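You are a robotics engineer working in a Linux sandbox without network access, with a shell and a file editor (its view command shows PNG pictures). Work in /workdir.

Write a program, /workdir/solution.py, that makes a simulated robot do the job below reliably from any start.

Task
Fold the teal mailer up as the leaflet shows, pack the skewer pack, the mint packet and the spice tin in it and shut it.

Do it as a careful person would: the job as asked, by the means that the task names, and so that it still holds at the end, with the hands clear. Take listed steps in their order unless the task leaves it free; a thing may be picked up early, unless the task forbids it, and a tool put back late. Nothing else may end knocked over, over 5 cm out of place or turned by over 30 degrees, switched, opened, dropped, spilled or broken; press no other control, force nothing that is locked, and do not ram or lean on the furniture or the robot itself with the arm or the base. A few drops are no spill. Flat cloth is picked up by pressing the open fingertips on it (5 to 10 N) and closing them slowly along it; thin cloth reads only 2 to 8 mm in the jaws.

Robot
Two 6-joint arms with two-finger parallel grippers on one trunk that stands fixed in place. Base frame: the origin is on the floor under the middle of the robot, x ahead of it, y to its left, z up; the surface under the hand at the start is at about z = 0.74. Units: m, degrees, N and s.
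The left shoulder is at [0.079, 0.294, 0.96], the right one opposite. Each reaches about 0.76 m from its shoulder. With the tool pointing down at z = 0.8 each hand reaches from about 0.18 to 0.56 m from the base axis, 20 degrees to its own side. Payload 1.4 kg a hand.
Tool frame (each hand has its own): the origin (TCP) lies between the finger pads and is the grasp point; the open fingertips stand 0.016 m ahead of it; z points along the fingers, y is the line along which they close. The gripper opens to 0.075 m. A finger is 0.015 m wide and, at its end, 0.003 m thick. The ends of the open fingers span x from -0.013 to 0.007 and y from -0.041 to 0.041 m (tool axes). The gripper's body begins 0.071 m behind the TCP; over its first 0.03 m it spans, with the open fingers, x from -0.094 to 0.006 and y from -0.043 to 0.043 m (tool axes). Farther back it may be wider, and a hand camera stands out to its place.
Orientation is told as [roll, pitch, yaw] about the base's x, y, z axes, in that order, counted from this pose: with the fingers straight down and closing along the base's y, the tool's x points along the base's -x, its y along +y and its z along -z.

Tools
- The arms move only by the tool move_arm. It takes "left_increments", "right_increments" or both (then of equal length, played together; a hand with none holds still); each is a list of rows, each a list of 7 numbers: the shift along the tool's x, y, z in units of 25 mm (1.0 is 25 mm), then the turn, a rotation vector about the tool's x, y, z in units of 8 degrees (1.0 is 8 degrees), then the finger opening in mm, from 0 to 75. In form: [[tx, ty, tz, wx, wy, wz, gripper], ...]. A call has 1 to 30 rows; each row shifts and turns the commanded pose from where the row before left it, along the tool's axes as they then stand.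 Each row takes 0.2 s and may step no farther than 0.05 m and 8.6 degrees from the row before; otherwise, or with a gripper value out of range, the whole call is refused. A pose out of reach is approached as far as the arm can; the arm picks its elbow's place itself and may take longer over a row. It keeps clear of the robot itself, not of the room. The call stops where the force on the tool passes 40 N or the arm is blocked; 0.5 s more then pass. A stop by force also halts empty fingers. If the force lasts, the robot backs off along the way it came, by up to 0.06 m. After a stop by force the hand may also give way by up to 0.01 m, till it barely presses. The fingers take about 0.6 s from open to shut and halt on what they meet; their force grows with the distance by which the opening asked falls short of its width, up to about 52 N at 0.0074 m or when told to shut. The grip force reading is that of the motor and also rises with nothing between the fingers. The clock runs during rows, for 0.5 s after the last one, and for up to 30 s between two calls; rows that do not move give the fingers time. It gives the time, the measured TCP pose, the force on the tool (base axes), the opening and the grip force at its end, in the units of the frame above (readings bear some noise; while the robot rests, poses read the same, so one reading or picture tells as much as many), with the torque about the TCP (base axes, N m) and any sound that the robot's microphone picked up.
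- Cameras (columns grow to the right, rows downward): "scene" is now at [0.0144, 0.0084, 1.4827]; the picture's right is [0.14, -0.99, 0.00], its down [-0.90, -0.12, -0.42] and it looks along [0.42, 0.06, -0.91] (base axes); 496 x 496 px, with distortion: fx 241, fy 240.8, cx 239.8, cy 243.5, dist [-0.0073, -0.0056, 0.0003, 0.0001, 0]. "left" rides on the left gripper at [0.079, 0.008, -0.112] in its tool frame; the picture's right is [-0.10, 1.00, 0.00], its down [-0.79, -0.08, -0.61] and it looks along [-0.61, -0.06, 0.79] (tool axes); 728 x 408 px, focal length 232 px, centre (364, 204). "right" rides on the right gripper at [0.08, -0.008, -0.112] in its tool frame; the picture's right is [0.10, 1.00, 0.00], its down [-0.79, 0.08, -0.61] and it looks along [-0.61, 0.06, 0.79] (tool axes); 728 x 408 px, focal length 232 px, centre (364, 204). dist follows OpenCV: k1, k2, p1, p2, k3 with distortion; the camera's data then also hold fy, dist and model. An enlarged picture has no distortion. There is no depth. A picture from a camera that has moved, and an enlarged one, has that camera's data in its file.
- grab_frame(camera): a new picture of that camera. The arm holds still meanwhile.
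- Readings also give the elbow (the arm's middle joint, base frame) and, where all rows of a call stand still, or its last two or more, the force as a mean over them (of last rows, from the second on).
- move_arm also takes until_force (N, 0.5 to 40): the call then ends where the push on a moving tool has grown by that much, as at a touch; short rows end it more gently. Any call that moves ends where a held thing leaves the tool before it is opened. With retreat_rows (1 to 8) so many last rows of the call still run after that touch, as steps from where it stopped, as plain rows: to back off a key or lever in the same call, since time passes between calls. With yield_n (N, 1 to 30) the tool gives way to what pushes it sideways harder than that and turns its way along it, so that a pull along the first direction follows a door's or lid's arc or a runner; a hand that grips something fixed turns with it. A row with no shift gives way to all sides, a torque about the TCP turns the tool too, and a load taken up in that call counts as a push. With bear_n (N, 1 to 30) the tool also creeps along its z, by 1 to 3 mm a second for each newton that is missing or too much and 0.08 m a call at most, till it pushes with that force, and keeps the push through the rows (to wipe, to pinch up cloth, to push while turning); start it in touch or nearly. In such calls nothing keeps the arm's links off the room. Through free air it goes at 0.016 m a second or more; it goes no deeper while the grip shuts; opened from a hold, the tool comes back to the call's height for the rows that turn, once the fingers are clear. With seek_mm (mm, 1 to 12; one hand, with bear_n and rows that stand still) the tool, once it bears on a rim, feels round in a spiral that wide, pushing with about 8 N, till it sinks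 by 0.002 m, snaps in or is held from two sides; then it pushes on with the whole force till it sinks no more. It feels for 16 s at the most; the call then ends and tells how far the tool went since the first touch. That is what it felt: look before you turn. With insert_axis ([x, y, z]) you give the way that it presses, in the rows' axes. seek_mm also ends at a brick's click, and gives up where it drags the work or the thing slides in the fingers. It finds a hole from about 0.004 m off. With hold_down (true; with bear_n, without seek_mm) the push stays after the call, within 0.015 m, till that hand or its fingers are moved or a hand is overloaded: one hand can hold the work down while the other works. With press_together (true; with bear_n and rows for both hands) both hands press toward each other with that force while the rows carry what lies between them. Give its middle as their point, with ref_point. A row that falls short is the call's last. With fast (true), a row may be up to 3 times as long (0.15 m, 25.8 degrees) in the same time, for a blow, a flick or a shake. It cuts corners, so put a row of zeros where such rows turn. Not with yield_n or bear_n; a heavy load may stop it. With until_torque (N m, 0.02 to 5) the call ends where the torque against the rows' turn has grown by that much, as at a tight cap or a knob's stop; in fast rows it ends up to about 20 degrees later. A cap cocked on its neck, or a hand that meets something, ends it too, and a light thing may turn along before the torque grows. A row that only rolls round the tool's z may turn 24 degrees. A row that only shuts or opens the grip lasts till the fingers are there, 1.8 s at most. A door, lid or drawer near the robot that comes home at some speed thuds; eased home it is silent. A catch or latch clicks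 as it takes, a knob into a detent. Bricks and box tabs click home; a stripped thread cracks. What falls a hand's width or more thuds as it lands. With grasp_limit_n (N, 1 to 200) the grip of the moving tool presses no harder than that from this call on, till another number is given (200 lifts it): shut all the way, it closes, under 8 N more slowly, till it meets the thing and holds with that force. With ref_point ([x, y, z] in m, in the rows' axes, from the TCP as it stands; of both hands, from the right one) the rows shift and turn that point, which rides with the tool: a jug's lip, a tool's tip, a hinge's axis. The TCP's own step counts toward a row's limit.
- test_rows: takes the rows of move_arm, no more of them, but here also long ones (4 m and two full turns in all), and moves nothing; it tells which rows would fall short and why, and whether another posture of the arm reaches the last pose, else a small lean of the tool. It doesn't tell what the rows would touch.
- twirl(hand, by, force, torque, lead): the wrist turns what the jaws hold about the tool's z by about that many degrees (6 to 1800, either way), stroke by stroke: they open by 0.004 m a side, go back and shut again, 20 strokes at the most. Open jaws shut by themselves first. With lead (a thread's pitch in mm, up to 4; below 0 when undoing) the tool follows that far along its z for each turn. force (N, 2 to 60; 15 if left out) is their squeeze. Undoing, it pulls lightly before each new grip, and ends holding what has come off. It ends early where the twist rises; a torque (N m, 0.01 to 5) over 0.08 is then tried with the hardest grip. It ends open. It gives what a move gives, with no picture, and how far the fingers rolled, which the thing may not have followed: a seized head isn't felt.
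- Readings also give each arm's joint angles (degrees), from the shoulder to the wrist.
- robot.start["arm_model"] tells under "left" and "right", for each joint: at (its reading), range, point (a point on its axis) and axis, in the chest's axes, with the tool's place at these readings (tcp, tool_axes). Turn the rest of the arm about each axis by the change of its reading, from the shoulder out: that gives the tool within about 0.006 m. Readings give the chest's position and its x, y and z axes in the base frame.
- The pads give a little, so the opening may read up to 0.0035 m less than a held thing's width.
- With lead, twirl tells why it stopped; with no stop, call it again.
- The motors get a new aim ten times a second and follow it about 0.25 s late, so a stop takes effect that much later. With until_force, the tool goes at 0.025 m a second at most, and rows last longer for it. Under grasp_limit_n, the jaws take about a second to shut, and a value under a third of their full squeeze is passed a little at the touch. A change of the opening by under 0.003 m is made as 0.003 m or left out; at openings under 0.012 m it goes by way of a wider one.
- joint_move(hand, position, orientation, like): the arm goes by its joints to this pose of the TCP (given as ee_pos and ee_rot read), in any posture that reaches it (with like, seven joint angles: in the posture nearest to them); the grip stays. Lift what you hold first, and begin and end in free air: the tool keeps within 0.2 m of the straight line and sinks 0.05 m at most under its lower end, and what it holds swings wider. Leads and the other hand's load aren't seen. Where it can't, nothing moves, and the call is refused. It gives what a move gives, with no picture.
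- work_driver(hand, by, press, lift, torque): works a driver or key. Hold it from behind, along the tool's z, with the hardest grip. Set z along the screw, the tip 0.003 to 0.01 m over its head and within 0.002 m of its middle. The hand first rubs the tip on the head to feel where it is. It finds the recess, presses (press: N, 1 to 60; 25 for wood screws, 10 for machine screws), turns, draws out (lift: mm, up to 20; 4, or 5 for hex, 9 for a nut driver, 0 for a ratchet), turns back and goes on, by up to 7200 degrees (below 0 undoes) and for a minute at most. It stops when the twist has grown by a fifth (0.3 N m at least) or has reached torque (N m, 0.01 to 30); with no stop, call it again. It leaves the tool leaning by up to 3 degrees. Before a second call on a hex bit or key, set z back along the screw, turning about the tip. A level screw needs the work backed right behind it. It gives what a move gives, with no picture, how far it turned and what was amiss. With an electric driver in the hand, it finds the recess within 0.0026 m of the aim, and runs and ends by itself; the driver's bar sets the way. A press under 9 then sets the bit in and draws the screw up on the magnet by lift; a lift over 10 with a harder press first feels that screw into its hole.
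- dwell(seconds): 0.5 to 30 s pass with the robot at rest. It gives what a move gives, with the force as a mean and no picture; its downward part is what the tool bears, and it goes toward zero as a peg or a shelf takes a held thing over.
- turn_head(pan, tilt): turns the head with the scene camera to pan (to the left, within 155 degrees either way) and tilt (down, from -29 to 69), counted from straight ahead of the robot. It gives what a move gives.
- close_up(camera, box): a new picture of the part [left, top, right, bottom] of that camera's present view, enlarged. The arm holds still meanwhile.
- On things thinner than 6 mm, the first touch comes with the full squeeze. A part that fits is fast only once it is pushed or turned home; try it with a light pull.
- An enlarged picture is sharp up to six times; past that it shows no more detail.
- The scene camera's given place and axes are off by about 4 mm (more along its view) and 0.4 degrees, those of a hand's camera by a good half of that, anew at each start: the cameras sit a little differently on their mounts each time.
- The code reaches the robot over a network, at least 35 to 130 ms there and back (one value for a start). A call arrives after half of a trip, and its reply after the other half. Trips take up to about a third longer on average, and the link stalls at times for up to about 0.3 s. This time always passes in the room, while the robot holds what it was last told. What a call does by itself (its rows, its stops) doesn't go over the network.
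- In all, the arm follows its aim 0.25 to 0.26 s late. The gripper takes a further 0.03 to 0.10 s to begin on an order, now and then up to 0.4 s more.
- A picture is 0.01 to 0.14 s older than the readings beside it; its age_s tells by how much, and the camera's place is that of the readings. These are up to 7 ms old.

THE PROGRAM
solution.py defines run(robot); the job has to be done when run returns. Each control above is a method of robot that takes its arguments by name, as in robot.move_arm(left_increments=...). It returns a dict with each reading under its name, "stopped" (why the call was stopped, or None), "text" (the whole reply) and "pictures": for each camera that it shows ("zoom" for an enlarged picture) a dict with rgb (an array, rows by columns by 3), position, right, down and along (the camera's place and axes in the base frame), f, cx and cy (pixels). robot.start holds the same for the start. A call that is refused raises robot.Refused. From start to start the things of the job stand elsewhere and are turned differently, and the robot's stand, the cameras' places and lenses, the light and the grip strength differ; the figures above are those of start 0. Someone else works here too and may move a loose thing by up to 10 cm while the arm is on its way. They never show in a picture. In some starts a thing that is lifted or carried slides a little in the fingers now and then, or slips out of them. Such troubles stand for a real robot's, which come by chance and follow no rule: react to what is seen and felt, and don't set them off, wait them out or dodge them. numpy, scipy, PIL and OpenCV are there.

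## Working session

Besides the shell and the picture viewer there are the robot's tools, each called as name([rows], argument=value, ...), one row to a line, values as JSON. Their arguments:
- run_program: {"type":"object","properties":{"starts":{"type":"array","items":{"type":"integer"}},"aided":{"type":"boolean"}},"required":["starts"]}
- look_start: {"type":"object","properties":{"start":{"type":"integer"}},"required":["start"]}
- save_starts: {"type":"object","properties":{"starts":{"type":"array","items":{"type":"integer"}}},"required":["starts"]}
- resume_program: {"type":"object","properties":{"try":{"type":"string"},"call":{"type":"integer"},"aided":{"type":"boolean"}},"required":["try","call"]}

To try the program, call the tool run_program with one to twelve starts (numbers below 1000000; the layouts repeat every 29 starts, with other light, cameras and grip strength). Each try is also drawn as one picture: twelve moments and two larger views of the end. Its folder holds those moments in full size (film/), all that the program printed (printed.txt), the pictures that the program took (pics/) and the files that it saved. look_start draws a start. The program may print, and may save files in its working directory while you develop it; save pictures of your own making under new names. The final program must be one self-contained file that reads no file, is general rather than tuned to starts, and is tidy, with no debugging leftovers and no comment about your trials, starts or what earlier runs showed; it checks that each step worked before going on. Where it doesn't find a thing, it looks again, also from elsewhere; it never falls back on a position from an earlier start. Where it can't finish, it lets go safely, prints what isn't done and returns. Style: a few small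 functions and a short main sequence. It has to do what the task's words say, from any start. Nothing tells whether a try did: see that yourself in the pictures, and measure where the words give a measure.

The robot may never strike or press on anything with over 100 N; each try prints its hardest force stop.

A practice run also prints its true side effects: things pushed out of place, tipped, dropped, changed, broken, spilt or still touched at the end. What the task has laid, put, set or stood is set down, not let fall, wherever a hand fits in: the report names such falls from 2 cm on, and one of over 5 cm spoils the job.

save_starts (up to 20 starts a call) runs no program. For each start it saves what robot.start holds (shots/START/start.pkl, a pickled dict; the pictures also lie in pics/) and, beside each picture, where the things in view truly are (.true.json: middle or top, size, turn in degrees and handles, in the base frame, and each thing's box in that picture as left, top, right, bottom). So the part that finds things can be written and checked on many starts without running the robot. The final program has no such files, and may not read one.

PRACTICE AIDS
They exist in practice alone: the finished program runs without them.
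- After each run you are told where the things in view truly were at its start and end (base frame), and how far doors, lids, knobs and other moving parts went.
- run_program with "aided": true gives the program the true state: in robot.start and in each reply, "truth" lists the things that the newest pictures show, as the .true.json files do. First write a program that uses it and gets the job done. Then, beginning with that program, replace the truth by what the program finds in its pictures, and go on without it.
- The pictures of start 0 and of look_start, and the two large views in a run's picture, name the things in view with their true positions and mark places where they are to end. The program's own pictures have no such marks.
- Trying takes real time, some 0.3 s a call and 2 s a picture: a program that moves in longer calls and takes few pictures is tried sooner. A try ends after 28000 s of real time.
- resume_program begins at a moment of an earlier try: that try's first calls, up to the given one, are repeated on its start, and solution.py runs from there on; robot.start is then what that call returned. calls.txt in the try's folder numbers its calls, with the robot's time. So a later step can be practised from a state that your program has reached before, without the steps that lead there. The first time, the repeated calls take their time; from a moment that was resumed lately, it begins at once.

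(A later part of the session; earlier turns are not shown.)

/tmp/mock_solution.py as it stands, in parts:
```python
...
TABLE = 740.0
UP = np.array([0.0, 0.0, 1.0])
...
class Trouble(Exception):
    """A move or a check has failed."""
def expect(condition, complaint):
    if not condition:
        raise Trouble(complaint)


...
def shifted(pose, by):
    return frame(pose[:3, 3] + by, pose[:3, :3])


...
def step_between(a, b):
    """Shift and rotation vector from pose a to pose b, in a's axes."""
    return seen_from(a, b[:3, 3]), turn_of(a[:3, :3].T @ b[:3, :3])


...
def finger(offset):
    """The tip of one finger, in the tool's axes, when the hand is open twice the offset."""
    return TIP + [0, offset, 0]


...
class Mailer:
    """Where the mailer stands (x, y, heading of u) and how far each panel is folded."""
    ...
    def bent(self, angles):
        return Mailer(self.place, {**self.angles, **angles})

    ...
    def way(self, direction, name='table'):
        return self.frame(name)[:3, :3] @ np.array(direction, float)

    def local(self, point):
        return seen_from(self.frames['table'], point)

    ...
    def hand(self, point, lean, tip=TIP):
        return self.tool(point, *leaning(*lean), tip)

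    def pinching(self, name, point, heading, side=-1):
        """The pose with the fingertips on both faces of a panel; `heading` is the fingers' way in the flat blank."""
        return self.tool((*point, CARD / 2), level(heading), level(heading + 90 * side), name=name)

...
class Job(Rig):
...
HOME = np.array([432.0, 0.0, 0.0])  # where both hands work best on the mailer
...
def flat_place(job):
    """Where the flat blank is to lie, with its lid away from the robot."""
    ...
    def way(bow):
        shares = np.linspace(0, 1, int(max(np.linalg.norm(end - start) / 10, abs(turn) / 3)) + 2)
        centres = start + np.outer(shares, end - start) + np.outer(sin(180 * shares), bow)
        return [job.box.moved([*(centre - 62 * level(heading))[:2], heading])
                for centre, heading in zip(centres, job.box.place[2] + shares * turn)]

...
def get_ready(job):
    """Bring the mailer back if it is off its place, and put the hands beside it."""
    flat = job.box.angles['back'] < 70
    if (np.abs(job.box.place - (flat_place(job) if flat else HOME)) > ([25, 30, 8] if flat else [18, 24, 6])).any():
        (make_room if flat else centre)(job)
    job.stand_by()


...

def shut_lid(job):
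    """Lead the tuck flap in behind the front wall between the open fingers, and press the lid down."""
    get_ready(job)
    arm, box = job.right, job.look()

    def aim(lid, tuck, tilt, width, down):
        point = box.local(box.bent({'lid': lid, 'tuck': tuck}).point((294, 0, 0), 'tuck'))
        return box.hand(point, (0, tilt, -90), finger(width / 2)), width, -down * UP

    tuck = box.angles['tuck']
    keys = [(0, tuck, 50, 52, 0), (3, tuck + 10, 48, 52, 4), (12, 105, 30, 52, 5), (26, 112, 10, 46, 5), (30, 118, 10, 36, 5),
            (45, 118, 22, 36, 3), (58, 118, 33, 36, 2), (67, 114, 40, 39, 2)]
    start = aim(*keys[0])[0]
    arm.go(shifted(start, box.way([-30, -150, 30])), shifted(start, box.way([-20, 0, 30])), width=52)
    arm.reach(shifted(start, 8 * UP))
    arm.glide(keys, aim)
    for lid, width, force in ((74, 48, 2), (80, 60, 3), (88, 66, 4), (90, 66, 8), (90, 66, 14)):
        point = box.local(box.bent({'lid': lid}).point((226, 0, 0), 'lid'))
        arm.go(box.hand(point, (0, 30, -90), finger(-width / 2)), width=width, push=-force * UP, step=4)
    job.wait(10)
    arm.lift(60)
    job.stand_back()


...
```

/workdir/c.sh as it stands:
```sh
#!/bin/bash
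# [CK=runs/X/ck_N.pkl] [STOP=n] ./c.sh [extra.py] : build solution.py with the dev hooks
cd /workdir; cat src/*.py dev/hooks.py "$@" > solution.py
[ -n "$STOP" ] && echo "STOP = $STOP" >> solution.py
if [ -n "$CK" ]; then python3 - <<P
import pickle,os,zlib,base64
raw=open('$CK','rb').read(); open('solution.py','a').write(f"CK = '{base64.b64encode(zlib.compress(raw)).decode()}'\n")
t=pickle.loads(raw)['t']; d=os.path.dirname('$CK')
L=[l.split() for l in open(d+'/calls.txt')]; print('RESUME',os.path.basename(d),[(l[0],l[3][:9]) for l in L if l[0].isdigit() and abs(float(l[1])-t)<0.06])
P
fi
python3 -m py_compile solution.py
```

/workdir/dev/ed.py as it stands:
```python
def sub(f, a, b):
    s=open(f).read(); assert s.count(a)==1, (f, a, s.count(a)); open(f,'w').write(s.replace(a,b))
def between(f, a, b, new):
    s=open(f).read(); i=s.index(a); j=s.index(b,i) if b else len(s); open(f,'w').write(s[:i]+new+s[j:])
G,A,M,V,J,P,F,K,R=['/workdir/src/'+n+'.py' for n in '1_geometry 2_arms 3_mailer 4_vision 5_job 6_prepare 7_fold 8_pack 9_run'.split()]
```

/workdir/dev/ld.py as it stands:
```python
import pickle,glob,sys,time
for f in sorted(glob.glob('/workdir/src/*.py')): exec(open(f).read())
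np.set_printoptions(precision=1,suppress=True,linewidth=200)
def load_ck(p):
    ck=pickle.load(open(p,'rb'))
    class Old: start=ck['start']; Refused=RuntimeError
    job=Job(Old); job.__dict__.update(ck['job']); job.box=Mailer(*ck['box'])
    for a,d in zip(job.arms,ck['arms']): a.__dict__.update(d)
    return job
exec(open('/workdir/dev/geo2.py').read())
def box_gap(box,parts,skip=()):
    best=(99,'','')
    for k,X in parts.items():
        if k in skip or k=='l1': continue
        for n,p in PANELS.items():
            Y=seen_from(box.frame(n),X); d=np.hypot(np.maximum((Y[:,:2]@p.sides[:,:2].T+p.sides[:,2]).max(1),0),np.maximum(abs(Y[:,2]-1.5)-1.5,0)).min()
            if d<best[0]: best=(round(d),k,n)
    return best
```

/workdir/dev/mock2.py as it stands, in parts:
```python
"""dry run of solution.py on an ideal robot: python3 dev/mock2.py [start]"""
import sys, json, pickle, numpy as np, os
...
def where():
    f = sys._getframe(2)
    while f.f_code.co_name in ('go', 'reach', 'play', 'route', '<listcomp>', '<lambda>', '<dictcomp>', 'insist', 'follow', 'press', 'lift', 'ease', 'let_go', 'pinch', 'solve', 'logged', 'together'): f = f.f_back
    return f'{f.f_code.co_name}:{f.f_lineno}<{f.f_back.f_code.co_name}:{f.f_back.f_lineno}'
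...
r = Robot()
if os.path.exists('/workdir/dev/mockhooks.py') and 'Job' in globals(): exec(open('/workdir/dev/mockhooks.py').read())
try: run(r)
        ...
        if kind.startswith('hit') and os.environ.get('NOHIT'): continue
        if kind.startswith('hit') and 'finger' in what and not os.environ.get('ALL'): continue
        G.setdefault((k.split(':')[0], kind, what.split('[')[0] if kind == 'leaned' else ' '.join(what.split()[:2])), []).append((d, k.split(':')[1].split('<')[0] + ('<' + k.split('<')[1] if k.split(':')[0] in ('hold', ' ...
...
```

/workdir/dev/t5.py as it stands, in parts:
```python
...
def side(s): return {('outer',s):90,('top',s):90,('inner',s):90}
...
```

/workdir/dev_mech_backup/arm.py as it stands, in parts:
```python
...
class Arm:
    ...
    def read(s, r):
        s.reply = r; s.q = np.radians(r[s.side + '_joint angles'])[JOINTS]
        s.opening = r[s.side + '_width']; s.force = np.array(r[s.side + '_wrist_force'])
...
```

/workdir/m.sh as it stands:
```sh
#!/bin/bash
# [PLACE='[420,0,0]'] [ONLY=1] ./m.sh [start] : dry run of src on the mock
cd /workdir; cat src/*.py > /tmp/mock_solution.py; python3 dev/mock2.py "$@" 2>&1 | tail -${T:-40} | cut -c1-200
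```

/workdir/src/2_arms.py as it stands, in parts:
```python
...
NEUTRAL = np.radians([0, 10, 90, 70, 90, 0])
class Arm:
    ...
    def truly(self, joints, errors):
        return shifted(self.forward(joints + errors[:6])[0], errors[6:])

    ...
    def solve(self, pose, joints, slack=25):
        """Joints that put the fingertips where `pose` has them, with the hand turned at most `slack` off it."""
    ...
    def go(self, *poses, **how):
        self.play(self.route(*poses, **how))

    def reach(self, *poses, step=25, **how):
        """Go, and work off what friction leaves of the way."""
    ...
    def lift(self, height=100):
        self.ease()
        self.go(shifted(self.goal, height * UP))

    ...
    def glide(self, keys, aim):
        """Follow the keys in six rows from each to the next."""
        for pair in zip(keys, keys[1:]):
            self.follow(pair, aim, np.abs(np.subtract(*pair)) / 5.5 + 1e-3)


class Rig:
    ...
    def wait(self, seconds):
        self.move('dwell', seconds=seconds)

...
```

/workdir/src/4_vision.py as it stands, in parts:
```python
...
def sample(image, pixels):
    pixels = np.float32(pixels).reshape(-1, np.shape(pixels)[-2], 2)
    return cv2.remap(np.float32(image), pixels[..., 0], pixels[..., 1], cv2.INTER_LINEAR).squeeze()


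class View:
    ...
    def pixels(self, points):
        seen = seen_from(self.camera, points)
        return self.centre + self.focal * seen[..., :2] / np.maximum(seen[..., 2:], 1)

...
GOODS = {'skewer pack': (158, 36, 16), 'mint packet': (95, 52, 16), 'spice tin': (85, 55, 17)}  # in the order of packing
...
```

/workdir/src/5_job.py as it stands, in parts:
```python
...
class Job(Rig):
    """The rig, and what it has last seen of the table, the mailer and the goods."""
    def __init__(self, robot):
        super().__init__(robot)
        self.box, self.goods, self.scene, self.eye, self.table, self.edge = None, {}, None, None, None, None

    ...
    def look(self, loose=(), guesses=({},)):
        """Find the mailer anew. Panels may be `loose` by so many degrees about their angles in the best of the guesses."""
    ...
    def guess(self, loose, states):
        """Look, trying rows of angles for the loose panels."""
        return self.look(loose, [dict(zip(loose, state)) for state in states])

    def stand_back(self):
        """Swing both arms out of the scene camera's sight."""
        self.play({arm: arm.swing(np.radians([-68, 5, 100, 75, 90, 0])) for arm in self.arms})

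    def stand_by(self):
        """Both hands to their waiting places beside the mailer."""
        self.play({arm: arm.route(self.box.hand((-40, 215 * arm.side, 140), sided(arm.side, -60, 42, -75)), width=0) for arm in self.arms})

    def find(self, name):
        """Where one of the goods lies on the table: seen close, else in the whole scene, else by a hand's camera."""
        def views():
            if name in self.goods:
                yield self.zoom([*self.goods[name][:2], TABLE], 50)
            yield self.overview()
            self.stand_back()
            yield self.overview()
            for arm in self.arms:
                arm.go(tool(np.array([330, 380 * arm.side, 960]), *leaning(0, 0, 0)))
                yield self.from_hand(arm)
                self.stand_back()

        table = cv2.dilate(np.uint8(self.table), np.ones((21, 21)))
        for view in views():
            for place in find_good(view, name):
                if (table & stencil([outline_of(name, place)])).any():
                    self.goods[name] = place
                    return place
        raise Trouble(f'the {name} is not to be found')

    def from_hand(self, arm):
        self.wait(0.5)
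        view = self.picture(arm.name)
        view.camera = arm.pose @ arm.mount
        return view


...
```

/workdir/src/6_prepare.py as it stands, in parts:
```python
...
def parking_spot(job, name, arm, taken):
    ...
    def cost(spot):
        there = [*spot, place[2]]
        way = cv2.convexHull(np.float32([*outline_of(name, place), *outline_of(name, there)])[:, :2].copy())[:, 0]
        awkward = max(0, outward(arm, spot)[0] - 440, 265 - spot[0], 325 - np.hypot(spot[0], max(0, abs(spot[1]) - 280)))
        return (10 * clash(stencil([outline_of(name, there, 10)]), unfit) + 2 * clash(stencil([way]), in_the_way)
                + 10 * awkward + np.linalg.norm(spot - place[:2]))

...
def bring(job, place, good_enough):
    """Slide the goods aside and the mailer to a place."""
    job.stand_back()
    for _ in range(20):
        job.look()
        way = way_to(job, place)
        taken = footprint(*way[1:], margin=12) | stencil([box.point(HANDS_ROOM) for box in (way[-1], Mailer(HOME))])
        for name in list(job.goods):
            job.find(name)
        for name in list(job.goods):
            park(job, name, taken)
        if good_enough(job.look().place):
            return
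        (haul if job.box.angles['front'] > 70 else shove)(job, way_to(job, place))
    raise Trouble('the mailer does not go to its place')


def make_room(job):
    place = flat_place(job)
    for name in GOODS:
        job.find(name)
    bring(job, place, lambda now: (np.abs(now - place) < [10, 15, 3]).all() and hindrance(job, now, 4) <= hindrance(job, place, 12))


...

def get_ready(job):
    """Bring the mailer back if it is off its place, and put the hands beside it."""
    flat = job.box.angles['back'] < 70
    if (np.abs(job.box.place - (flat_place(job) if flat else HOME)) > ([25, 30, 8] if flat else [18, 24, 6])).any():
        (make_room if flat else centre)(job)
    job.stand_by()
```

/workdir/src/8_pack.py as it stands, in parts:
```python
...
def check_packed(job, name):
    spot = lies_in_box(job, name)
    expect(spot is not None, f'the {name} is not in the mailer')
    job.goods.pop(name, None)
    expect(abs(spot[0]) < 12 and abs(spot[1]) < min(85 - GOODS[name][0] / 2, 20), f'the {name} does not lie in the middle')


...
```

```bash
cd /workdir && python3 - <<'E'
exec(open('dev/ed.py').read())
sub(P,"325 - np.hypot(spot[0]","360 - np.hypot(spot[0]")
E
cat > /tmp/t6.py <<'E'
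exec(open('/workdir/dev/ld.py').read())
jobs=[load_ck(f'/workdir/runs/083_start{s}/ck_3.pkl') for s in (0,16,9)]
def sweep(job,place):
    arm=job.right; box=Mailer(place); q=NEUTRAL; worst=0; el=0
    try:
        for a in (62,62,62,*range(62,156,6)):
            p=box.bent({'front':a}).pinching('front',(-107,-50),47); q=arm.solve(p,q); el=max(el,-q[2]); el=el; worst=max(worst,np.degrees(np.linalg.norm(step_between(arm.truly(q,arm.errors),p)[1]))); E.append(np.degrees(q[2]))
    except Trouble: return '  --  '
    return f'{worst:2.0f}/{min(E):3.0f}'
for j in jobs[:2]:
  print(j.right.errors[6:])
  for y in (0,60,100,130,150):
    s=''
    for w in (0,5,10):
        for x in (385,405,425,450): E=[]; s+=' '+sweep(j,(x,y,w))
        s+=' |'
    print(f'{y:3}',s)
E
python3 /tmp/t6.py
```

```text
[ 0.2  2.1 -3.4]
  0   5/ 58  8/ 52 10/ 47 13/ 39 |  9/ 56 12/ 51 14/ 46 18/ 38 | 14/ 55 16/ 50 19/ 44 22/ 37 |
 60   3/ 44  5/ 39  8/ 32 11/ 22 |  8/ 43 10/ 37 13/ 31 16/ 21 | 12/ 42 15/ 36 18/ 30 21/ 20 |
100   2/ 32  5/ 25  8/ 16 12/ 13 |  7/ 31 10/ 24 13/ 16 17/ 13 | 12/ 30 15/ 23 18/ 15 22/ 13 |
130   2/ 19  5/ 13  8/ 13 12/ 13 |  7/ 18 10/ 13 13/ 13 17/ 13 | 12/ 17 15/ 13 19/ 13 23/ 13 |
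150   3/ 13  6/ 13  9/ 13 13/ 13 |  8/ 13 11/ 13 14/ 13 18/ 13 | 13/ 13 16/ 13 19/ 13 23/ 13 |
[ 0.1  1.6 -0.1]
  0   5/ 58  8/ 52 10/ 47 13/ 39 |  9/ 56 12/ 51 14/ 46 18/ 38 | 14/ 55 16/ 50 19/ 44 22/ 37 |
 60   3/ 44  5/ 38  8/ 32 11/ 22 |  8/ 43 10/ 37 13/ 31 16/ 21 | 12/ 42 15/ 36 18/ 30 21/ 20 |
100   2/ 32  5/ 25  8/ 16 12/ 14 |  7/ 31 10/ 24 13/ 15 17/ 14 | 12/ 30 15/ 23 18/ 14 22/ 14 |
130   2/ 18  5/ 14  8/ 14 12/ 14 |  7/ 18 10/ 14 14/ 14 18/ 14 | 12/ 17 15/ 14 19/ 14 23/ 14 |
150   3/ 14  6/ 14  9/ 14 13/ 14 |  8/ 14 11/ 14 14/ 14 18/ 14 | 13/ 14 16/ 14 19/ 14 23/ 14 |
```

```bash
cd /workdir && python3 - <<'E'
exec(open('dev/ed.py').read())
between(K,'def shut_lid(job)',None,'''def lead_tuck_in(job, arm):
    """Bring the lid over between the open fingers, with the tuck flap bent in to pass behind the front wall."""
    box = job.box

    def aim(lid, tuck, tilt, width, down):
        point = box.local(box.bent({'lid': lid, 'tuck': tuck}).point((294, 0, 0), 'tuck'))
        return box.hand(point, (0, tilt, -90), finger(width / 2)), width, -down * UP

    lid, tuck = max(0, box.angles['lid'] - 6), box.angles['tuck']
    keys = [(12, 105, 30, 52, 5), (26, 112, 10, 46, 5), (30, 118, 10, 36, 5), (45, 118, 22, 36, 3), (58, 118, 33, 36, 2), (67, 114, 40, 39, 2)]
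    tilt = max(10, 50 - lid)
    keys = [(lid, tuck, tilt, 52, 0), (lid + 3, tuck + 10, tilt - 2, 52, 4), *(key for key in keys if key[0] > lid + 3)]
    start = aim(*keys[0])[0]
    arm.go(shifted(start, box.way([-30, -150, 30])), shifted(start, box.way([-20, 0, 30])), width=52)
    arm.reach(shifted(start, 8 * UP))
    arm.glide(keys, aim)


def shut_lid(job):
    get_ready(job)
    arm, box = job.right, job.look()

    def on_lid(lid, width):
        return box.hand(box.local(box.bent({'lid': lid}).point((226, 0, 0), 'lid')), (0, 30, -90), finger(-width / 2))

    if box.angles['lid'] < 66:
        lead_tuck_in(job, arm)
    else:
        arm.go(shifted(on_lid(60, 48), box.way([0, -150, 30])), on_lid(60, 48), width=48)
    for lid, width, force in ((74, 48, 2), (80, 60, 3), (88, 66, 4), (90, 66, 8), (90, 66, 14)):
        arm.go(on_lid(lid, width), width=width, push=-force * UP, step=4)
    job.wait(10)
    arm.lift(90)


def check_lid(job):
    """From above, a lid ajar looks much like a shut one, so a hand's camera looks at it from the side."""
    job.stand_by()
    box, angles = job.box, np.arange(0, 93)
    job.right.reach(box.hand((-20, -190, 80), (80, 57, 0)), width=75)
    view = job.from_hand(job.right)
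    edges = np.array([box.bent({'lid': angle}).point([(235, -80, 0), (235, 80, 0)], 'lid') for angle in angles])
    job.box = box.bent({'lid': angles[sample(view.teal, view.pixels(edges)).min(1).argmax()]})
    job.stand_by()
    job.stand_back()
    box = job.guess({'tuck': 8, 'lid': 1}, [(90,), (56,)])
    expect(box.angles['lid'] > 86 and box.angles['tuck'] > 75, 'the lid is not shut')
''')
f='dev/mockhooks.py'
open(f,'a').write('''
class _V:
    teal=np.ones((9,9)); pixels=lambda s,p:np.full(p.shape[:-1]+(2,),4.)
Job.from_hand=lambda job,arm:_V()
''')
f='dev/mock2.py'
sub(f,"and not os.environ.get('ALL'): continue","and not os.environ.get('ALL') and not k.startswith(('stand_', 'over_wall', 'unhold', 'check_')): continue")
E
./m.sh 0 | grep -v "body 90"; for s in 23 9; do echo == $s; sed -n '/STEP 6/,/STEP 11/p' runs/083_start$s/log.txt | grep "STEP\|LOOK [cb]\|TROUBLE\|SOUND\|STOP" | cut -c1-175; done
```

```text
0 edge 204 at [425.   0.   0.] skew>[ 340. -400.] mint>[385. 415.] spic>[280. 490.] s3/380/362
TROUBLE the lid is not shut
Not done: shut the lid
fold_front_wall ELBOW 18 right at 1153,1154,1155
fold_front_wall TRUNK CMD 15 right at 1154,1155
fold_front_wall leaned 11 right[ 16.  81.  44.  85.  27. -56.] at 1161,1163
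hold hit front 0 right body 80 at 1095<fold_back_wall:1179
push_flap arms 14 cam-body at 1227<fold_ears:1249,1228<fold_ears:1249
draw_walls_upright hit ('wing', -1) 1 right body 0 at 1271,1272
glide arms 10 l3-l3 at 316
press_home arms 17 l3-l3 at 1348
mock ok 854 s
== 23
566 STEP 6 fold the left ears
641 LOOK check_ears:1247 [434.6   1.    0.2] d5,0,0 front=70 back=64 lid=6 lFE=94 lBE=94 lW=11 rBE=-4(-1) | 
641 STEP 7 fold the right ears
651 LOOK bring:1044<make_room:1061 [434.7   1.    0.2] d5,0,0 front=71 back=64 lid=6 lFE=94 lBE=94 lW=11 rBE=-3 | 
651 LOOK bring:1051<make_room:1061 [434.7   1.    0.2] d5,0,0 front=71 back=63 lid=6(4) lFE=94 lBE=94 lW=11 rBE=-3 | 
689 LOOK bring:1044<make_room:1061 [402.9  99.6   6. ] d5,0,0 front=71 back=66 lid=6(4) lFE=94 lBE=93 lW=11 rBE=-3 | 
689 LOOK bring:1051<make_room:1061 [402.9  99.6   6. ] d5,0,0 front=71 back=66 lid=6 lFE=94 lBE=93 lW=11 rBE=-3 | 
764 LOOK check_ears:1247 [403.1  99.7   6. ] d5,0,0 front=72 back=61 lid=6 lFE=94 lBE=93 lW=11 rFE=94 rBE=96 | 
764 STEP 8 square the walls up
796 LOOK check_square:1275 [403.2  99.7   6. ] d5,0,0 front=83 back=83 lid=4 lFE=95(92) lBE=93 lW=12 rFE=91(88) rBE=96(92) | 
796 STEP 9 lock the left wall
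801 LOOK bring:1044<centre:1065 [403.2  99.7   6. ] d5,0,0 front=83 back=83 lid=4 lFE=95(92) lBE=93 lW=11 rFE=90 rBE=94 | 
801 LOOK bring:1051<centre:1065 [403.4  99.7   6. ] d5,0,0 front=83 back=83 lid=4 lFE=95 lBE=93 lW=11 rFE=89 rBE=93 | 
835 LOOK bring:1044<centre:1065 [434.4   0.8   0.4] d4,0,0 front=83 back=78 lid=4 lFE=95 lBE=93 lW=11 rFE=90 rBE=93 | 
835 LOOK bring:1051<centre:1065 [434.5   0.8   0.4] d4,0,0 front=83 back=77 lid=4 lFE=95 lBE=93 lW=11 rFE=89 rBE=93 | 
  902 press_home:1340<fold_side_wall:1356 L p28,100,24 e10,-3,6 w19 F1,0,2 | lT=55 lI=122  STOP stopped in row 7 (left hand): the held thing left the tool; the commanded pose 
  912 draw_walls_upright:1254<fold_side_wall:1359 R p-27,-137,117 e3,13,7 w0 F0,1,0 |   STOP stopped in row 5 (left hand): the held thing left the tool; the commanded pose is 
  941 press_home:1340<fold_side_wall:1363 L p10,91,14 e-8,-12,-4 w14 F0,1,3 | lT=64 lI=116 x=421 y=-9  STOP stopped in row 6 (left hand): the held thing left the tool; the com
  946 press_home:1340<fold_side_wall:1363 L p6,98,8 e-12,-3,-9 w18 F3,-4,14 | lT=81 lI=99 x=417 y=-7 base=6 SOUND click, click
955 LOOK check_side_wall:1377 [421.4   2.5  -4.3] d5,0,0 front=86 back=87 lid=5(2) lFE=90 lBE=90 lW=10 lO=89 lT=81 lI=85(99) rFE=88(93) rBE=88(81) | 
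955 STEP 10 lock the right wall
  1028 press_home:1340<fold_side_wall:1363 R p23,-102,24 e5,1,7 w16 F-5,-2,27 | rFE=90 rBE=90 rT=80 rI=101 SOUND click, click
1042 LOOK check_side_wall:1377 [421.9   4.   -3.5] d4,0,0 front=90 back=88 lid=6(3) lFE=90 lBE=90 lW=9 lO=89 lT=81 lI=85(100) rFE=90 rBE=90 rO=89 rT=90(83) rI=90(96) | 
1042 STEP 11 pack the skewer pack
== 9
669 STEP 6 fold the left ears
748 LOOK check_ears:1247 [435.    0.8   0.4] d-3,3,0 front=71 back=63 lFE=95 lBE=94 lW=11 rBE=-8(-6) | 
748 STEP 7 fold the right ears
756 LOOK bring:1044<make_room:1061 [434.9   0.8   0.4] d-3,3,0 front=71 back=62 lFE=95 lBE=94 lW=11 rBE=-8(-6) | 
780 LOOK bring:1051<make_room:1061 [434.9   0.8   0.4] d-3,3,0 front=71 back=62 lFE=95 lBE=94 lW=11 rBE=-8(-6) | 
815 LOOK bring:1044<make_room:1061 [412.4  62.    4.3] d-4,2,0 front=70 back=64 lFE=95 lBE=94 lW=12 rBE=-9(-6) | 
815 LOOK bring:1051<make_room:1061 [412.4  62.    4.3] d-4,2,0 front=70 back=64 lFE=95 lBE=94 lW=12 rBE=-9(-6) | 
895 LOOK check_ears:1247 [413.1  61.8   4.3] d-4,3,0 front=71 back=65 lFE=95 lBE=94 lW=11 rFE=93 rBE=92 | 
895 STEP 8 square the walls up
926 LOOK check_square:1275 [413.2  61.7   4.3] d-4,3,0 front=84 back=85 lFE=95 lBE=94 lW=11 rFE=90(86) rBE=85 | 
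926 STEP 9 lock the left wall
930 LOOK bring:1044<centre:1065 [413.3  61.8   4.3] d-4,3,0 front=84 back=85 lFE=95 lBE=94 lW=11 rFE=87 rBE=83 | 
954 LOOK bring:1051<centre:1065 [413.3  61.9   4.3] d-4,3,0 front=84 back=85 lFE=95 lBE=94 lW=11 rFE=87 rBE=83 | 
986 LOOK bring:1044<centre:1065 [433.4  -1.3   0.5] d-3,3,1 front=85 back=80 lFE=95 lBE=94 lW=11 rFE=87 rBE=83 | 
986 LOOK bring:1051<centre:1065 [433.4  -1.3   0.5] d-3,3,1 front=85 back=80 lFE=95 lBE=94 lW=11 rFE=87 rBE=83 | 
  1053 follow:310<glide:316 L p19,102,34 e1,-1,1 w18 F-1,0,0 | lFE=90 lBE=90 lI=119  STOP stopped in row 6 (left hand): the held thing left the tool; the commanded pose is now
  1088 press_home:1340<fold_side_wall:1363 L p20,90,16 e2,-14,-2 w14 F1,-1,1 | front=87 back=87 lT=81 lI=98 x=440 y=-14 SOUND click, click STOP stopped in row 6 (left hand): t
1101 LOOK check_side_wall:1377 [422.6  -1.3  -2. ] d-3,3,1 front=90 back=87 lFE=90 lBE=90 lW=10 lO=89 lT=89(82) lI=90(97) rFE=86 rBE=76 | 
1101 STEP 10 lock the right wall
  1175 press_home:1340<fold_side_wall:1363 R p20,-98,14 e2,5,-4 w16 F-2,-1,18 | rFE=90 rBE=90 rT=81 rI=100 SOUND click, click
1189 LOOK check_side_wall:1377 [423.1  -0.5  -1.7] d-5,3,0 front=90 back=88 lFE=90 lBE=90 lW=11 lO=89 lT=89(82) lI=90(98) rFE=90 rBE=90 rO=89 rT=91(81) rI=91(98) | 
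1189 STEP 11 pack the skewer pack
```

```bash
cd /workdir && for s in 0 6 13 9 23; do echo == $s; sed -n '/STEP 9/,/STEP 11/p' runs/083_start$s/log.txt | grep "STEP 10\|press_home\|LOOK hold" | grep -v "relax\|route" | sed 's/press_home:1340<fold_side_wall:13//; s/STOP stopped in row/STOP/; s/(.*hand).*//; s/LOOK hold:1088<hold_base:....//' | cut -c1-120; done
```

```text
== 0
689  [431.8   4.1   0.6] d6,-1,0 front=84 back=83 lid=3 lFE=96(94) lBE=93 lW=12 rFE=91 rBE=87 | 
  744 56 L p22,100,30 e4,-3,12 w20 F-7,3,24 |
  773 63 L p27,90,17 e9,-14,0 w18 F0,-2,0 | lFE=90 lBE=90 lI=109 rFE=94 x=429 y=-3  STOP 5 
  776 63 L p21,94,15 e3,-10,-2 w18 F6,-2,9 | x=426 yaw=-1 base=2
  778 63 L p12,87,13 e-6,-16,-5 w14 F0,-1,2 | lT=81 lI=99 x=415 y=-7 SOUND click, click STOP 6 
  781 63 L p11,90,12 e-7,-13,-6 w14 F0,-1,18 | front=88 back=88 lT=83 lI=97
  783 64 L p10,97,13 e-8,-2,-3 w18 F3,-2,10 | x=411 y=5 yaw=-3 base=5
792 STEP 10 lock the right wall
810  [417.9   2.3  -4. ] d6,-1,0 front=88 back=88 lFE=90 lBE=90 lW=12 lO=90 lT=86(83) lI=85(96) rFE=95 rBE=79 | 
  864 56 R p21,-98,24 e3,5,6 w20 F-4,-1,21 |
  866 63 R p20,-99,18 e2,4,0 w20 F-4,0,22 | rBE=91 rI=107
  868 63 R p20,-101,14 e2,3,-4 w16 F-1,-1,21 | rFE=90 rT=81 rI=99 SOUND click, click
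  870 64 R p15,-94,13 e-3,4,-2 w17 F5,5,9 |
== 6
806  [431.4   1.6   0.6] d5,4,1 front=83 back=83 lFE=94 lBE=92 lW=11 rFE=94 rBE=87 | 
  863 56 L p15,98,13 e-3,-5,-4 w19 F0,-2,18 | lT=77 lI=103
  890 64 L p14,100,13 e-4,2,-3 w17 F5,-3,12 | lT=83 x=425 y=1 base=11
898 STEP 10 lock the right wall
918  [428.2   8.7  -3. ] d5,3,0 front=93 back=90 lFE=90 lBE=90 lW=10 lO=89 lT=89(83) lI=90(96) rFE=95 rBE=77(74) | 
  970 56 R p20,-96,22 e2,7,4 w19 F-5,-1,21 |
  971 63 R p18,-97,15 e0,7,-2 w19 F-1,-1,20 | rBE=91 rI=108
  973 63 R p19,-98,15 e1,5,-3 w15 F-4,-4,22 | rFE=90 rT=80 rI=101 SOUND click, click
  975 64 R p18,-94,15 e0,5,0 w13 F0,0,2 |   STOP 3 
  979 64 R p15,-93,13 e-3,5,-2 w18 F2,4,9 |
== 13
878  [429.5  -2.5  -1. ] d11,4,0 front=84 back=82 lFE=96 lBE=92 lW=11 rFE=94 rBE=87 | 
  935 56 L p14,100,12 e-4,-4,-5 w18 F-1,-2,18 | lT=74 lI=106
  960 64 L p11,102,12 e-7,4,-4 w18 F5,-3,10 | x=415 y=-3 base=10
968 STEP 10 lock the right wall
985  [427.1   5.   -3.7] d11,3,0 front=93 back=90 lFE=90 lBE=90 lW=9 lO=89 lT=89(85) lI=90(94) rFE=96 rBE=80 | 
  1039 56 R p15,-101,16 e-3,3,-2 w18 F-1,0,4 | rBE=90 rT=80 rI=100 SOUND click, click STOP 8 
  1042 56 R p13,-101,13 e-5,2,-5 w18 F-3,-2,15 |
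  1044 64 R p12,-93,13 e-6,6,-3 w17 F4,4,10 |
== 9
1002  [433.1  -1.3   0.5] d-3,3,1 front=85 back=80 lFE=95 lBE=94 lW=11 rFE=88 rBE=83 | 
  1058 56 L p15,102,17 e-3,-2,-1 w18 F0,0,17 | lT=63 lI=116
  1085 63 L p14,102,15 e-4,-1,-3 w18 F-2,2,22 |
  1088 63 L p20,90,16 e2,-14,-2 w14 F1,-1,1 | front=87 back=87 lT=81 lI=98 x=440 y=-14 SOUND click, click STOP 6 
  1091 63 L p15,93,13 e-3,-11,-5 w14 F-1,3,18 | x=438
  1093 64 L p8,97,14 e-10,-2,-1 w17 F6,-4,10 | x=426 y=-4 yaw=-3 base=5
1101 STEP 10 lock the right wall
1118  [423.   -1.3  -2. ] d-3,3,1 front=90 back=87 lFE=90 lBE=90 lW=10 lO=88 lT=89(82) lI=90(97) rFE=85 rBE=75 | 
  1170 56 R p22,-97,27 e4,7,9 w20 F-7,-2,23 |
  1173 63 R p20,-97,21 e2,6,4 w20 F-8,-3,25 |
  1175 63 R p20,-98,14 e2,5,-4 w16 F-2,-1,18 | rFE=90 rBE=90 rT=81 rI=100 SOUND click, click
  1177 64 R p14,-94,12 e-4,5,-4 w17 F5,4,8 | front=89 rI=98
== 23
850  [434.3   0.8   0.4] d4,0,0 front=83 back=77 lid=5(3) lFE=95 lBE=93 lW=12 rFE=90 rBE=93 | 
  902 56 L p28,100,24 e10,-3,6 w19 F1,0,2 | lT=55 lI=122  STOP 7 
  906 56 L p19,101,14 e1,-2,-4 w18 F3,0,13 | lT=57 lI=120
  939 63 L p12,104,13 e-6,1,-5 w18 F5,-2,8 |
  941 63 L p10,91,14 e-8,-12,-4 w14 F0,1,3 | lT=64 lI=116 x=421 y=-9  STOP 6 
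  943 63 L p8,93,10 e-10,-10,-8 w14 F0,-1,21 | lT=66 lI=114
  946 63 L p6,98,8 e-12,-3,-9 w18 F3,-4,14 | lT=81 lI=99 x=417 y=-7 base=6 SOUND click, click
  948 64 L p9,100,10 e-9,1,-6 w18 F5,-6,10 | y=-4 base=12
955 STEP 10 lock the right wall
972  [421.6   2.6  -4.3] d6,0,0 front=86 back=87 lid=5(2) lFE=90 lBE=90 lW=10 lO=89 lT=81 lI=85(99) rFE=85(93) rBE=83 | 
  1024 56 R p24,-100,31 e6,3,14 w19 F-5,-2,24 |
  1026 63 R p23,-101,25 e5,2,7 w19 F-6,-3,26 |
  1028 63 R p23,-102,24 e5,1,7 w16 F-5,-2,27 | rFE=90 rBE=90 rT=80 rI=101 SOUND click, click
  1030 64 R p18,-96,16 e0,3,0 w18 F6,6,9 | rT=83 rI=96
```

```bash
cd /workdir && python3 - <<'E'
exec(open('dev/ed.py').read())
between(P,'def get_ready(job)',None,'''def get_ready(job, flat=False):
    """Bring the mailer back if it is off its place, and put the hands beside it."""
    place, slack, remedy = (flat_place(job), [22, 30, 7], make_room) if flat else (HOME, [18, 24, 6], centre)
    if (np.abs(job.box.place - place) > slack).any():
        remedy(job)
    job.stand_by()
''')
sub(P,"job.box.angles['front'] > 70","job.box.angles['front'] > 55")
sub(P,'''        for name in list(job.goods):
            job.find(name)
''','''        for name in job.unpacked:
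            with suppress(Trouble):  # the card may hide it for now
                job.find(name)
''')
sub(P,'''    for name in GOODS:
        job.find(name)
    bring''','''    bring''')
sub(J,"        raise Trouble(f'the {name} is not to be found')","        self.goods.pop(name, None)\n        raise Trouble(f'the {name} is not to be found')")
sub(J,"        self.box, self.goods, self.scene, self.eye, self.table, self.edge = None, {}, None, None, None, None",
"        self.box, self.goods, self.unpacked = None, {}, list(GOODS)\n        self.scene, self.eye, self.table, self.edge = None, None, None, None")
sub(K,"    job.goods.pop(name, None)\n","    job.goods.pop(name, None)\n    job.unpacked = [other for other in job.unpacked if other != name]\n")
sub(F,'''    get_ready(job)
    job.box = job.box.bent({'base': max''','''    get_ready(job, flat=True)
    job.box = job.box.bent({'base': max''')
sub(F,'''    get_ready(job)
    left.go(job.box.hand((170''','''    get_ready(job, flat=True)
    left.go(job.box.hand((170''')
f='dev/mockhooks.py'
sub(f,"teal=np.ones((9,9)); pixels=lambda s,p:np.full(p.shape[:-1]+(2,),4.)","teal=np.repeat(np.arange(9)[:,None]>3,9,1); pixels=lambda s,p:np.repeat(np.where(p[...,2:]<TABLE+73,6.,1.),2,-1)")
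E
./m.sh 0 | grep -v "body 90"; ./c.sh
```

```text
0 edge 204 at [425.   0.   0.] skew>[ 340. -400.] mint>[385. 415.] spic>[280. 490.] s3/380/362
TROUBLE the lid is not shut
Not done: shut the lid
fold_front_wall ELBOW 18 right at 1154,1155,1156
fold_front_wall TRUNK CMD 15 right at 1155,1156
fold_front_wall leaned 11 right[ 16.  81.  44.  85.  27. -56.] at 1162,1164
hold hit front 0 right body 80 at 1096<fold_back_wall:1180
push_flap arms 14 cam-body at 1228<fold_ears:1250,1229<fold_ears:1250
draw_walls_upright hit ('wing', -1) 1 right body 0 at 1272,1273
glide arms 10 l3-l3 at 316
press_home arms 17 l3-l3 at 1349
mock ok 854 s
```

```bash
cd /workdir && python3 - <<'E'
exec(open('dev/ed.py').read())
sub(K,"np.arange(0, 93)","np.arange(0, 106)")
sub(K,"expect(box.angles['lid'] > 86 and","expect(box.angles['back'] + box.angles['lid'] > 175 and")
E
PLACE='[420,10,3]' STATE=1 STEPS='[17]' ./m.sh 0 | grep -v "body 90"; ./c.sh
```

```text
0 edge 204 at [420.  10.   3.]
The mailer is folded, packed and shut.
mock ok 58 s
```

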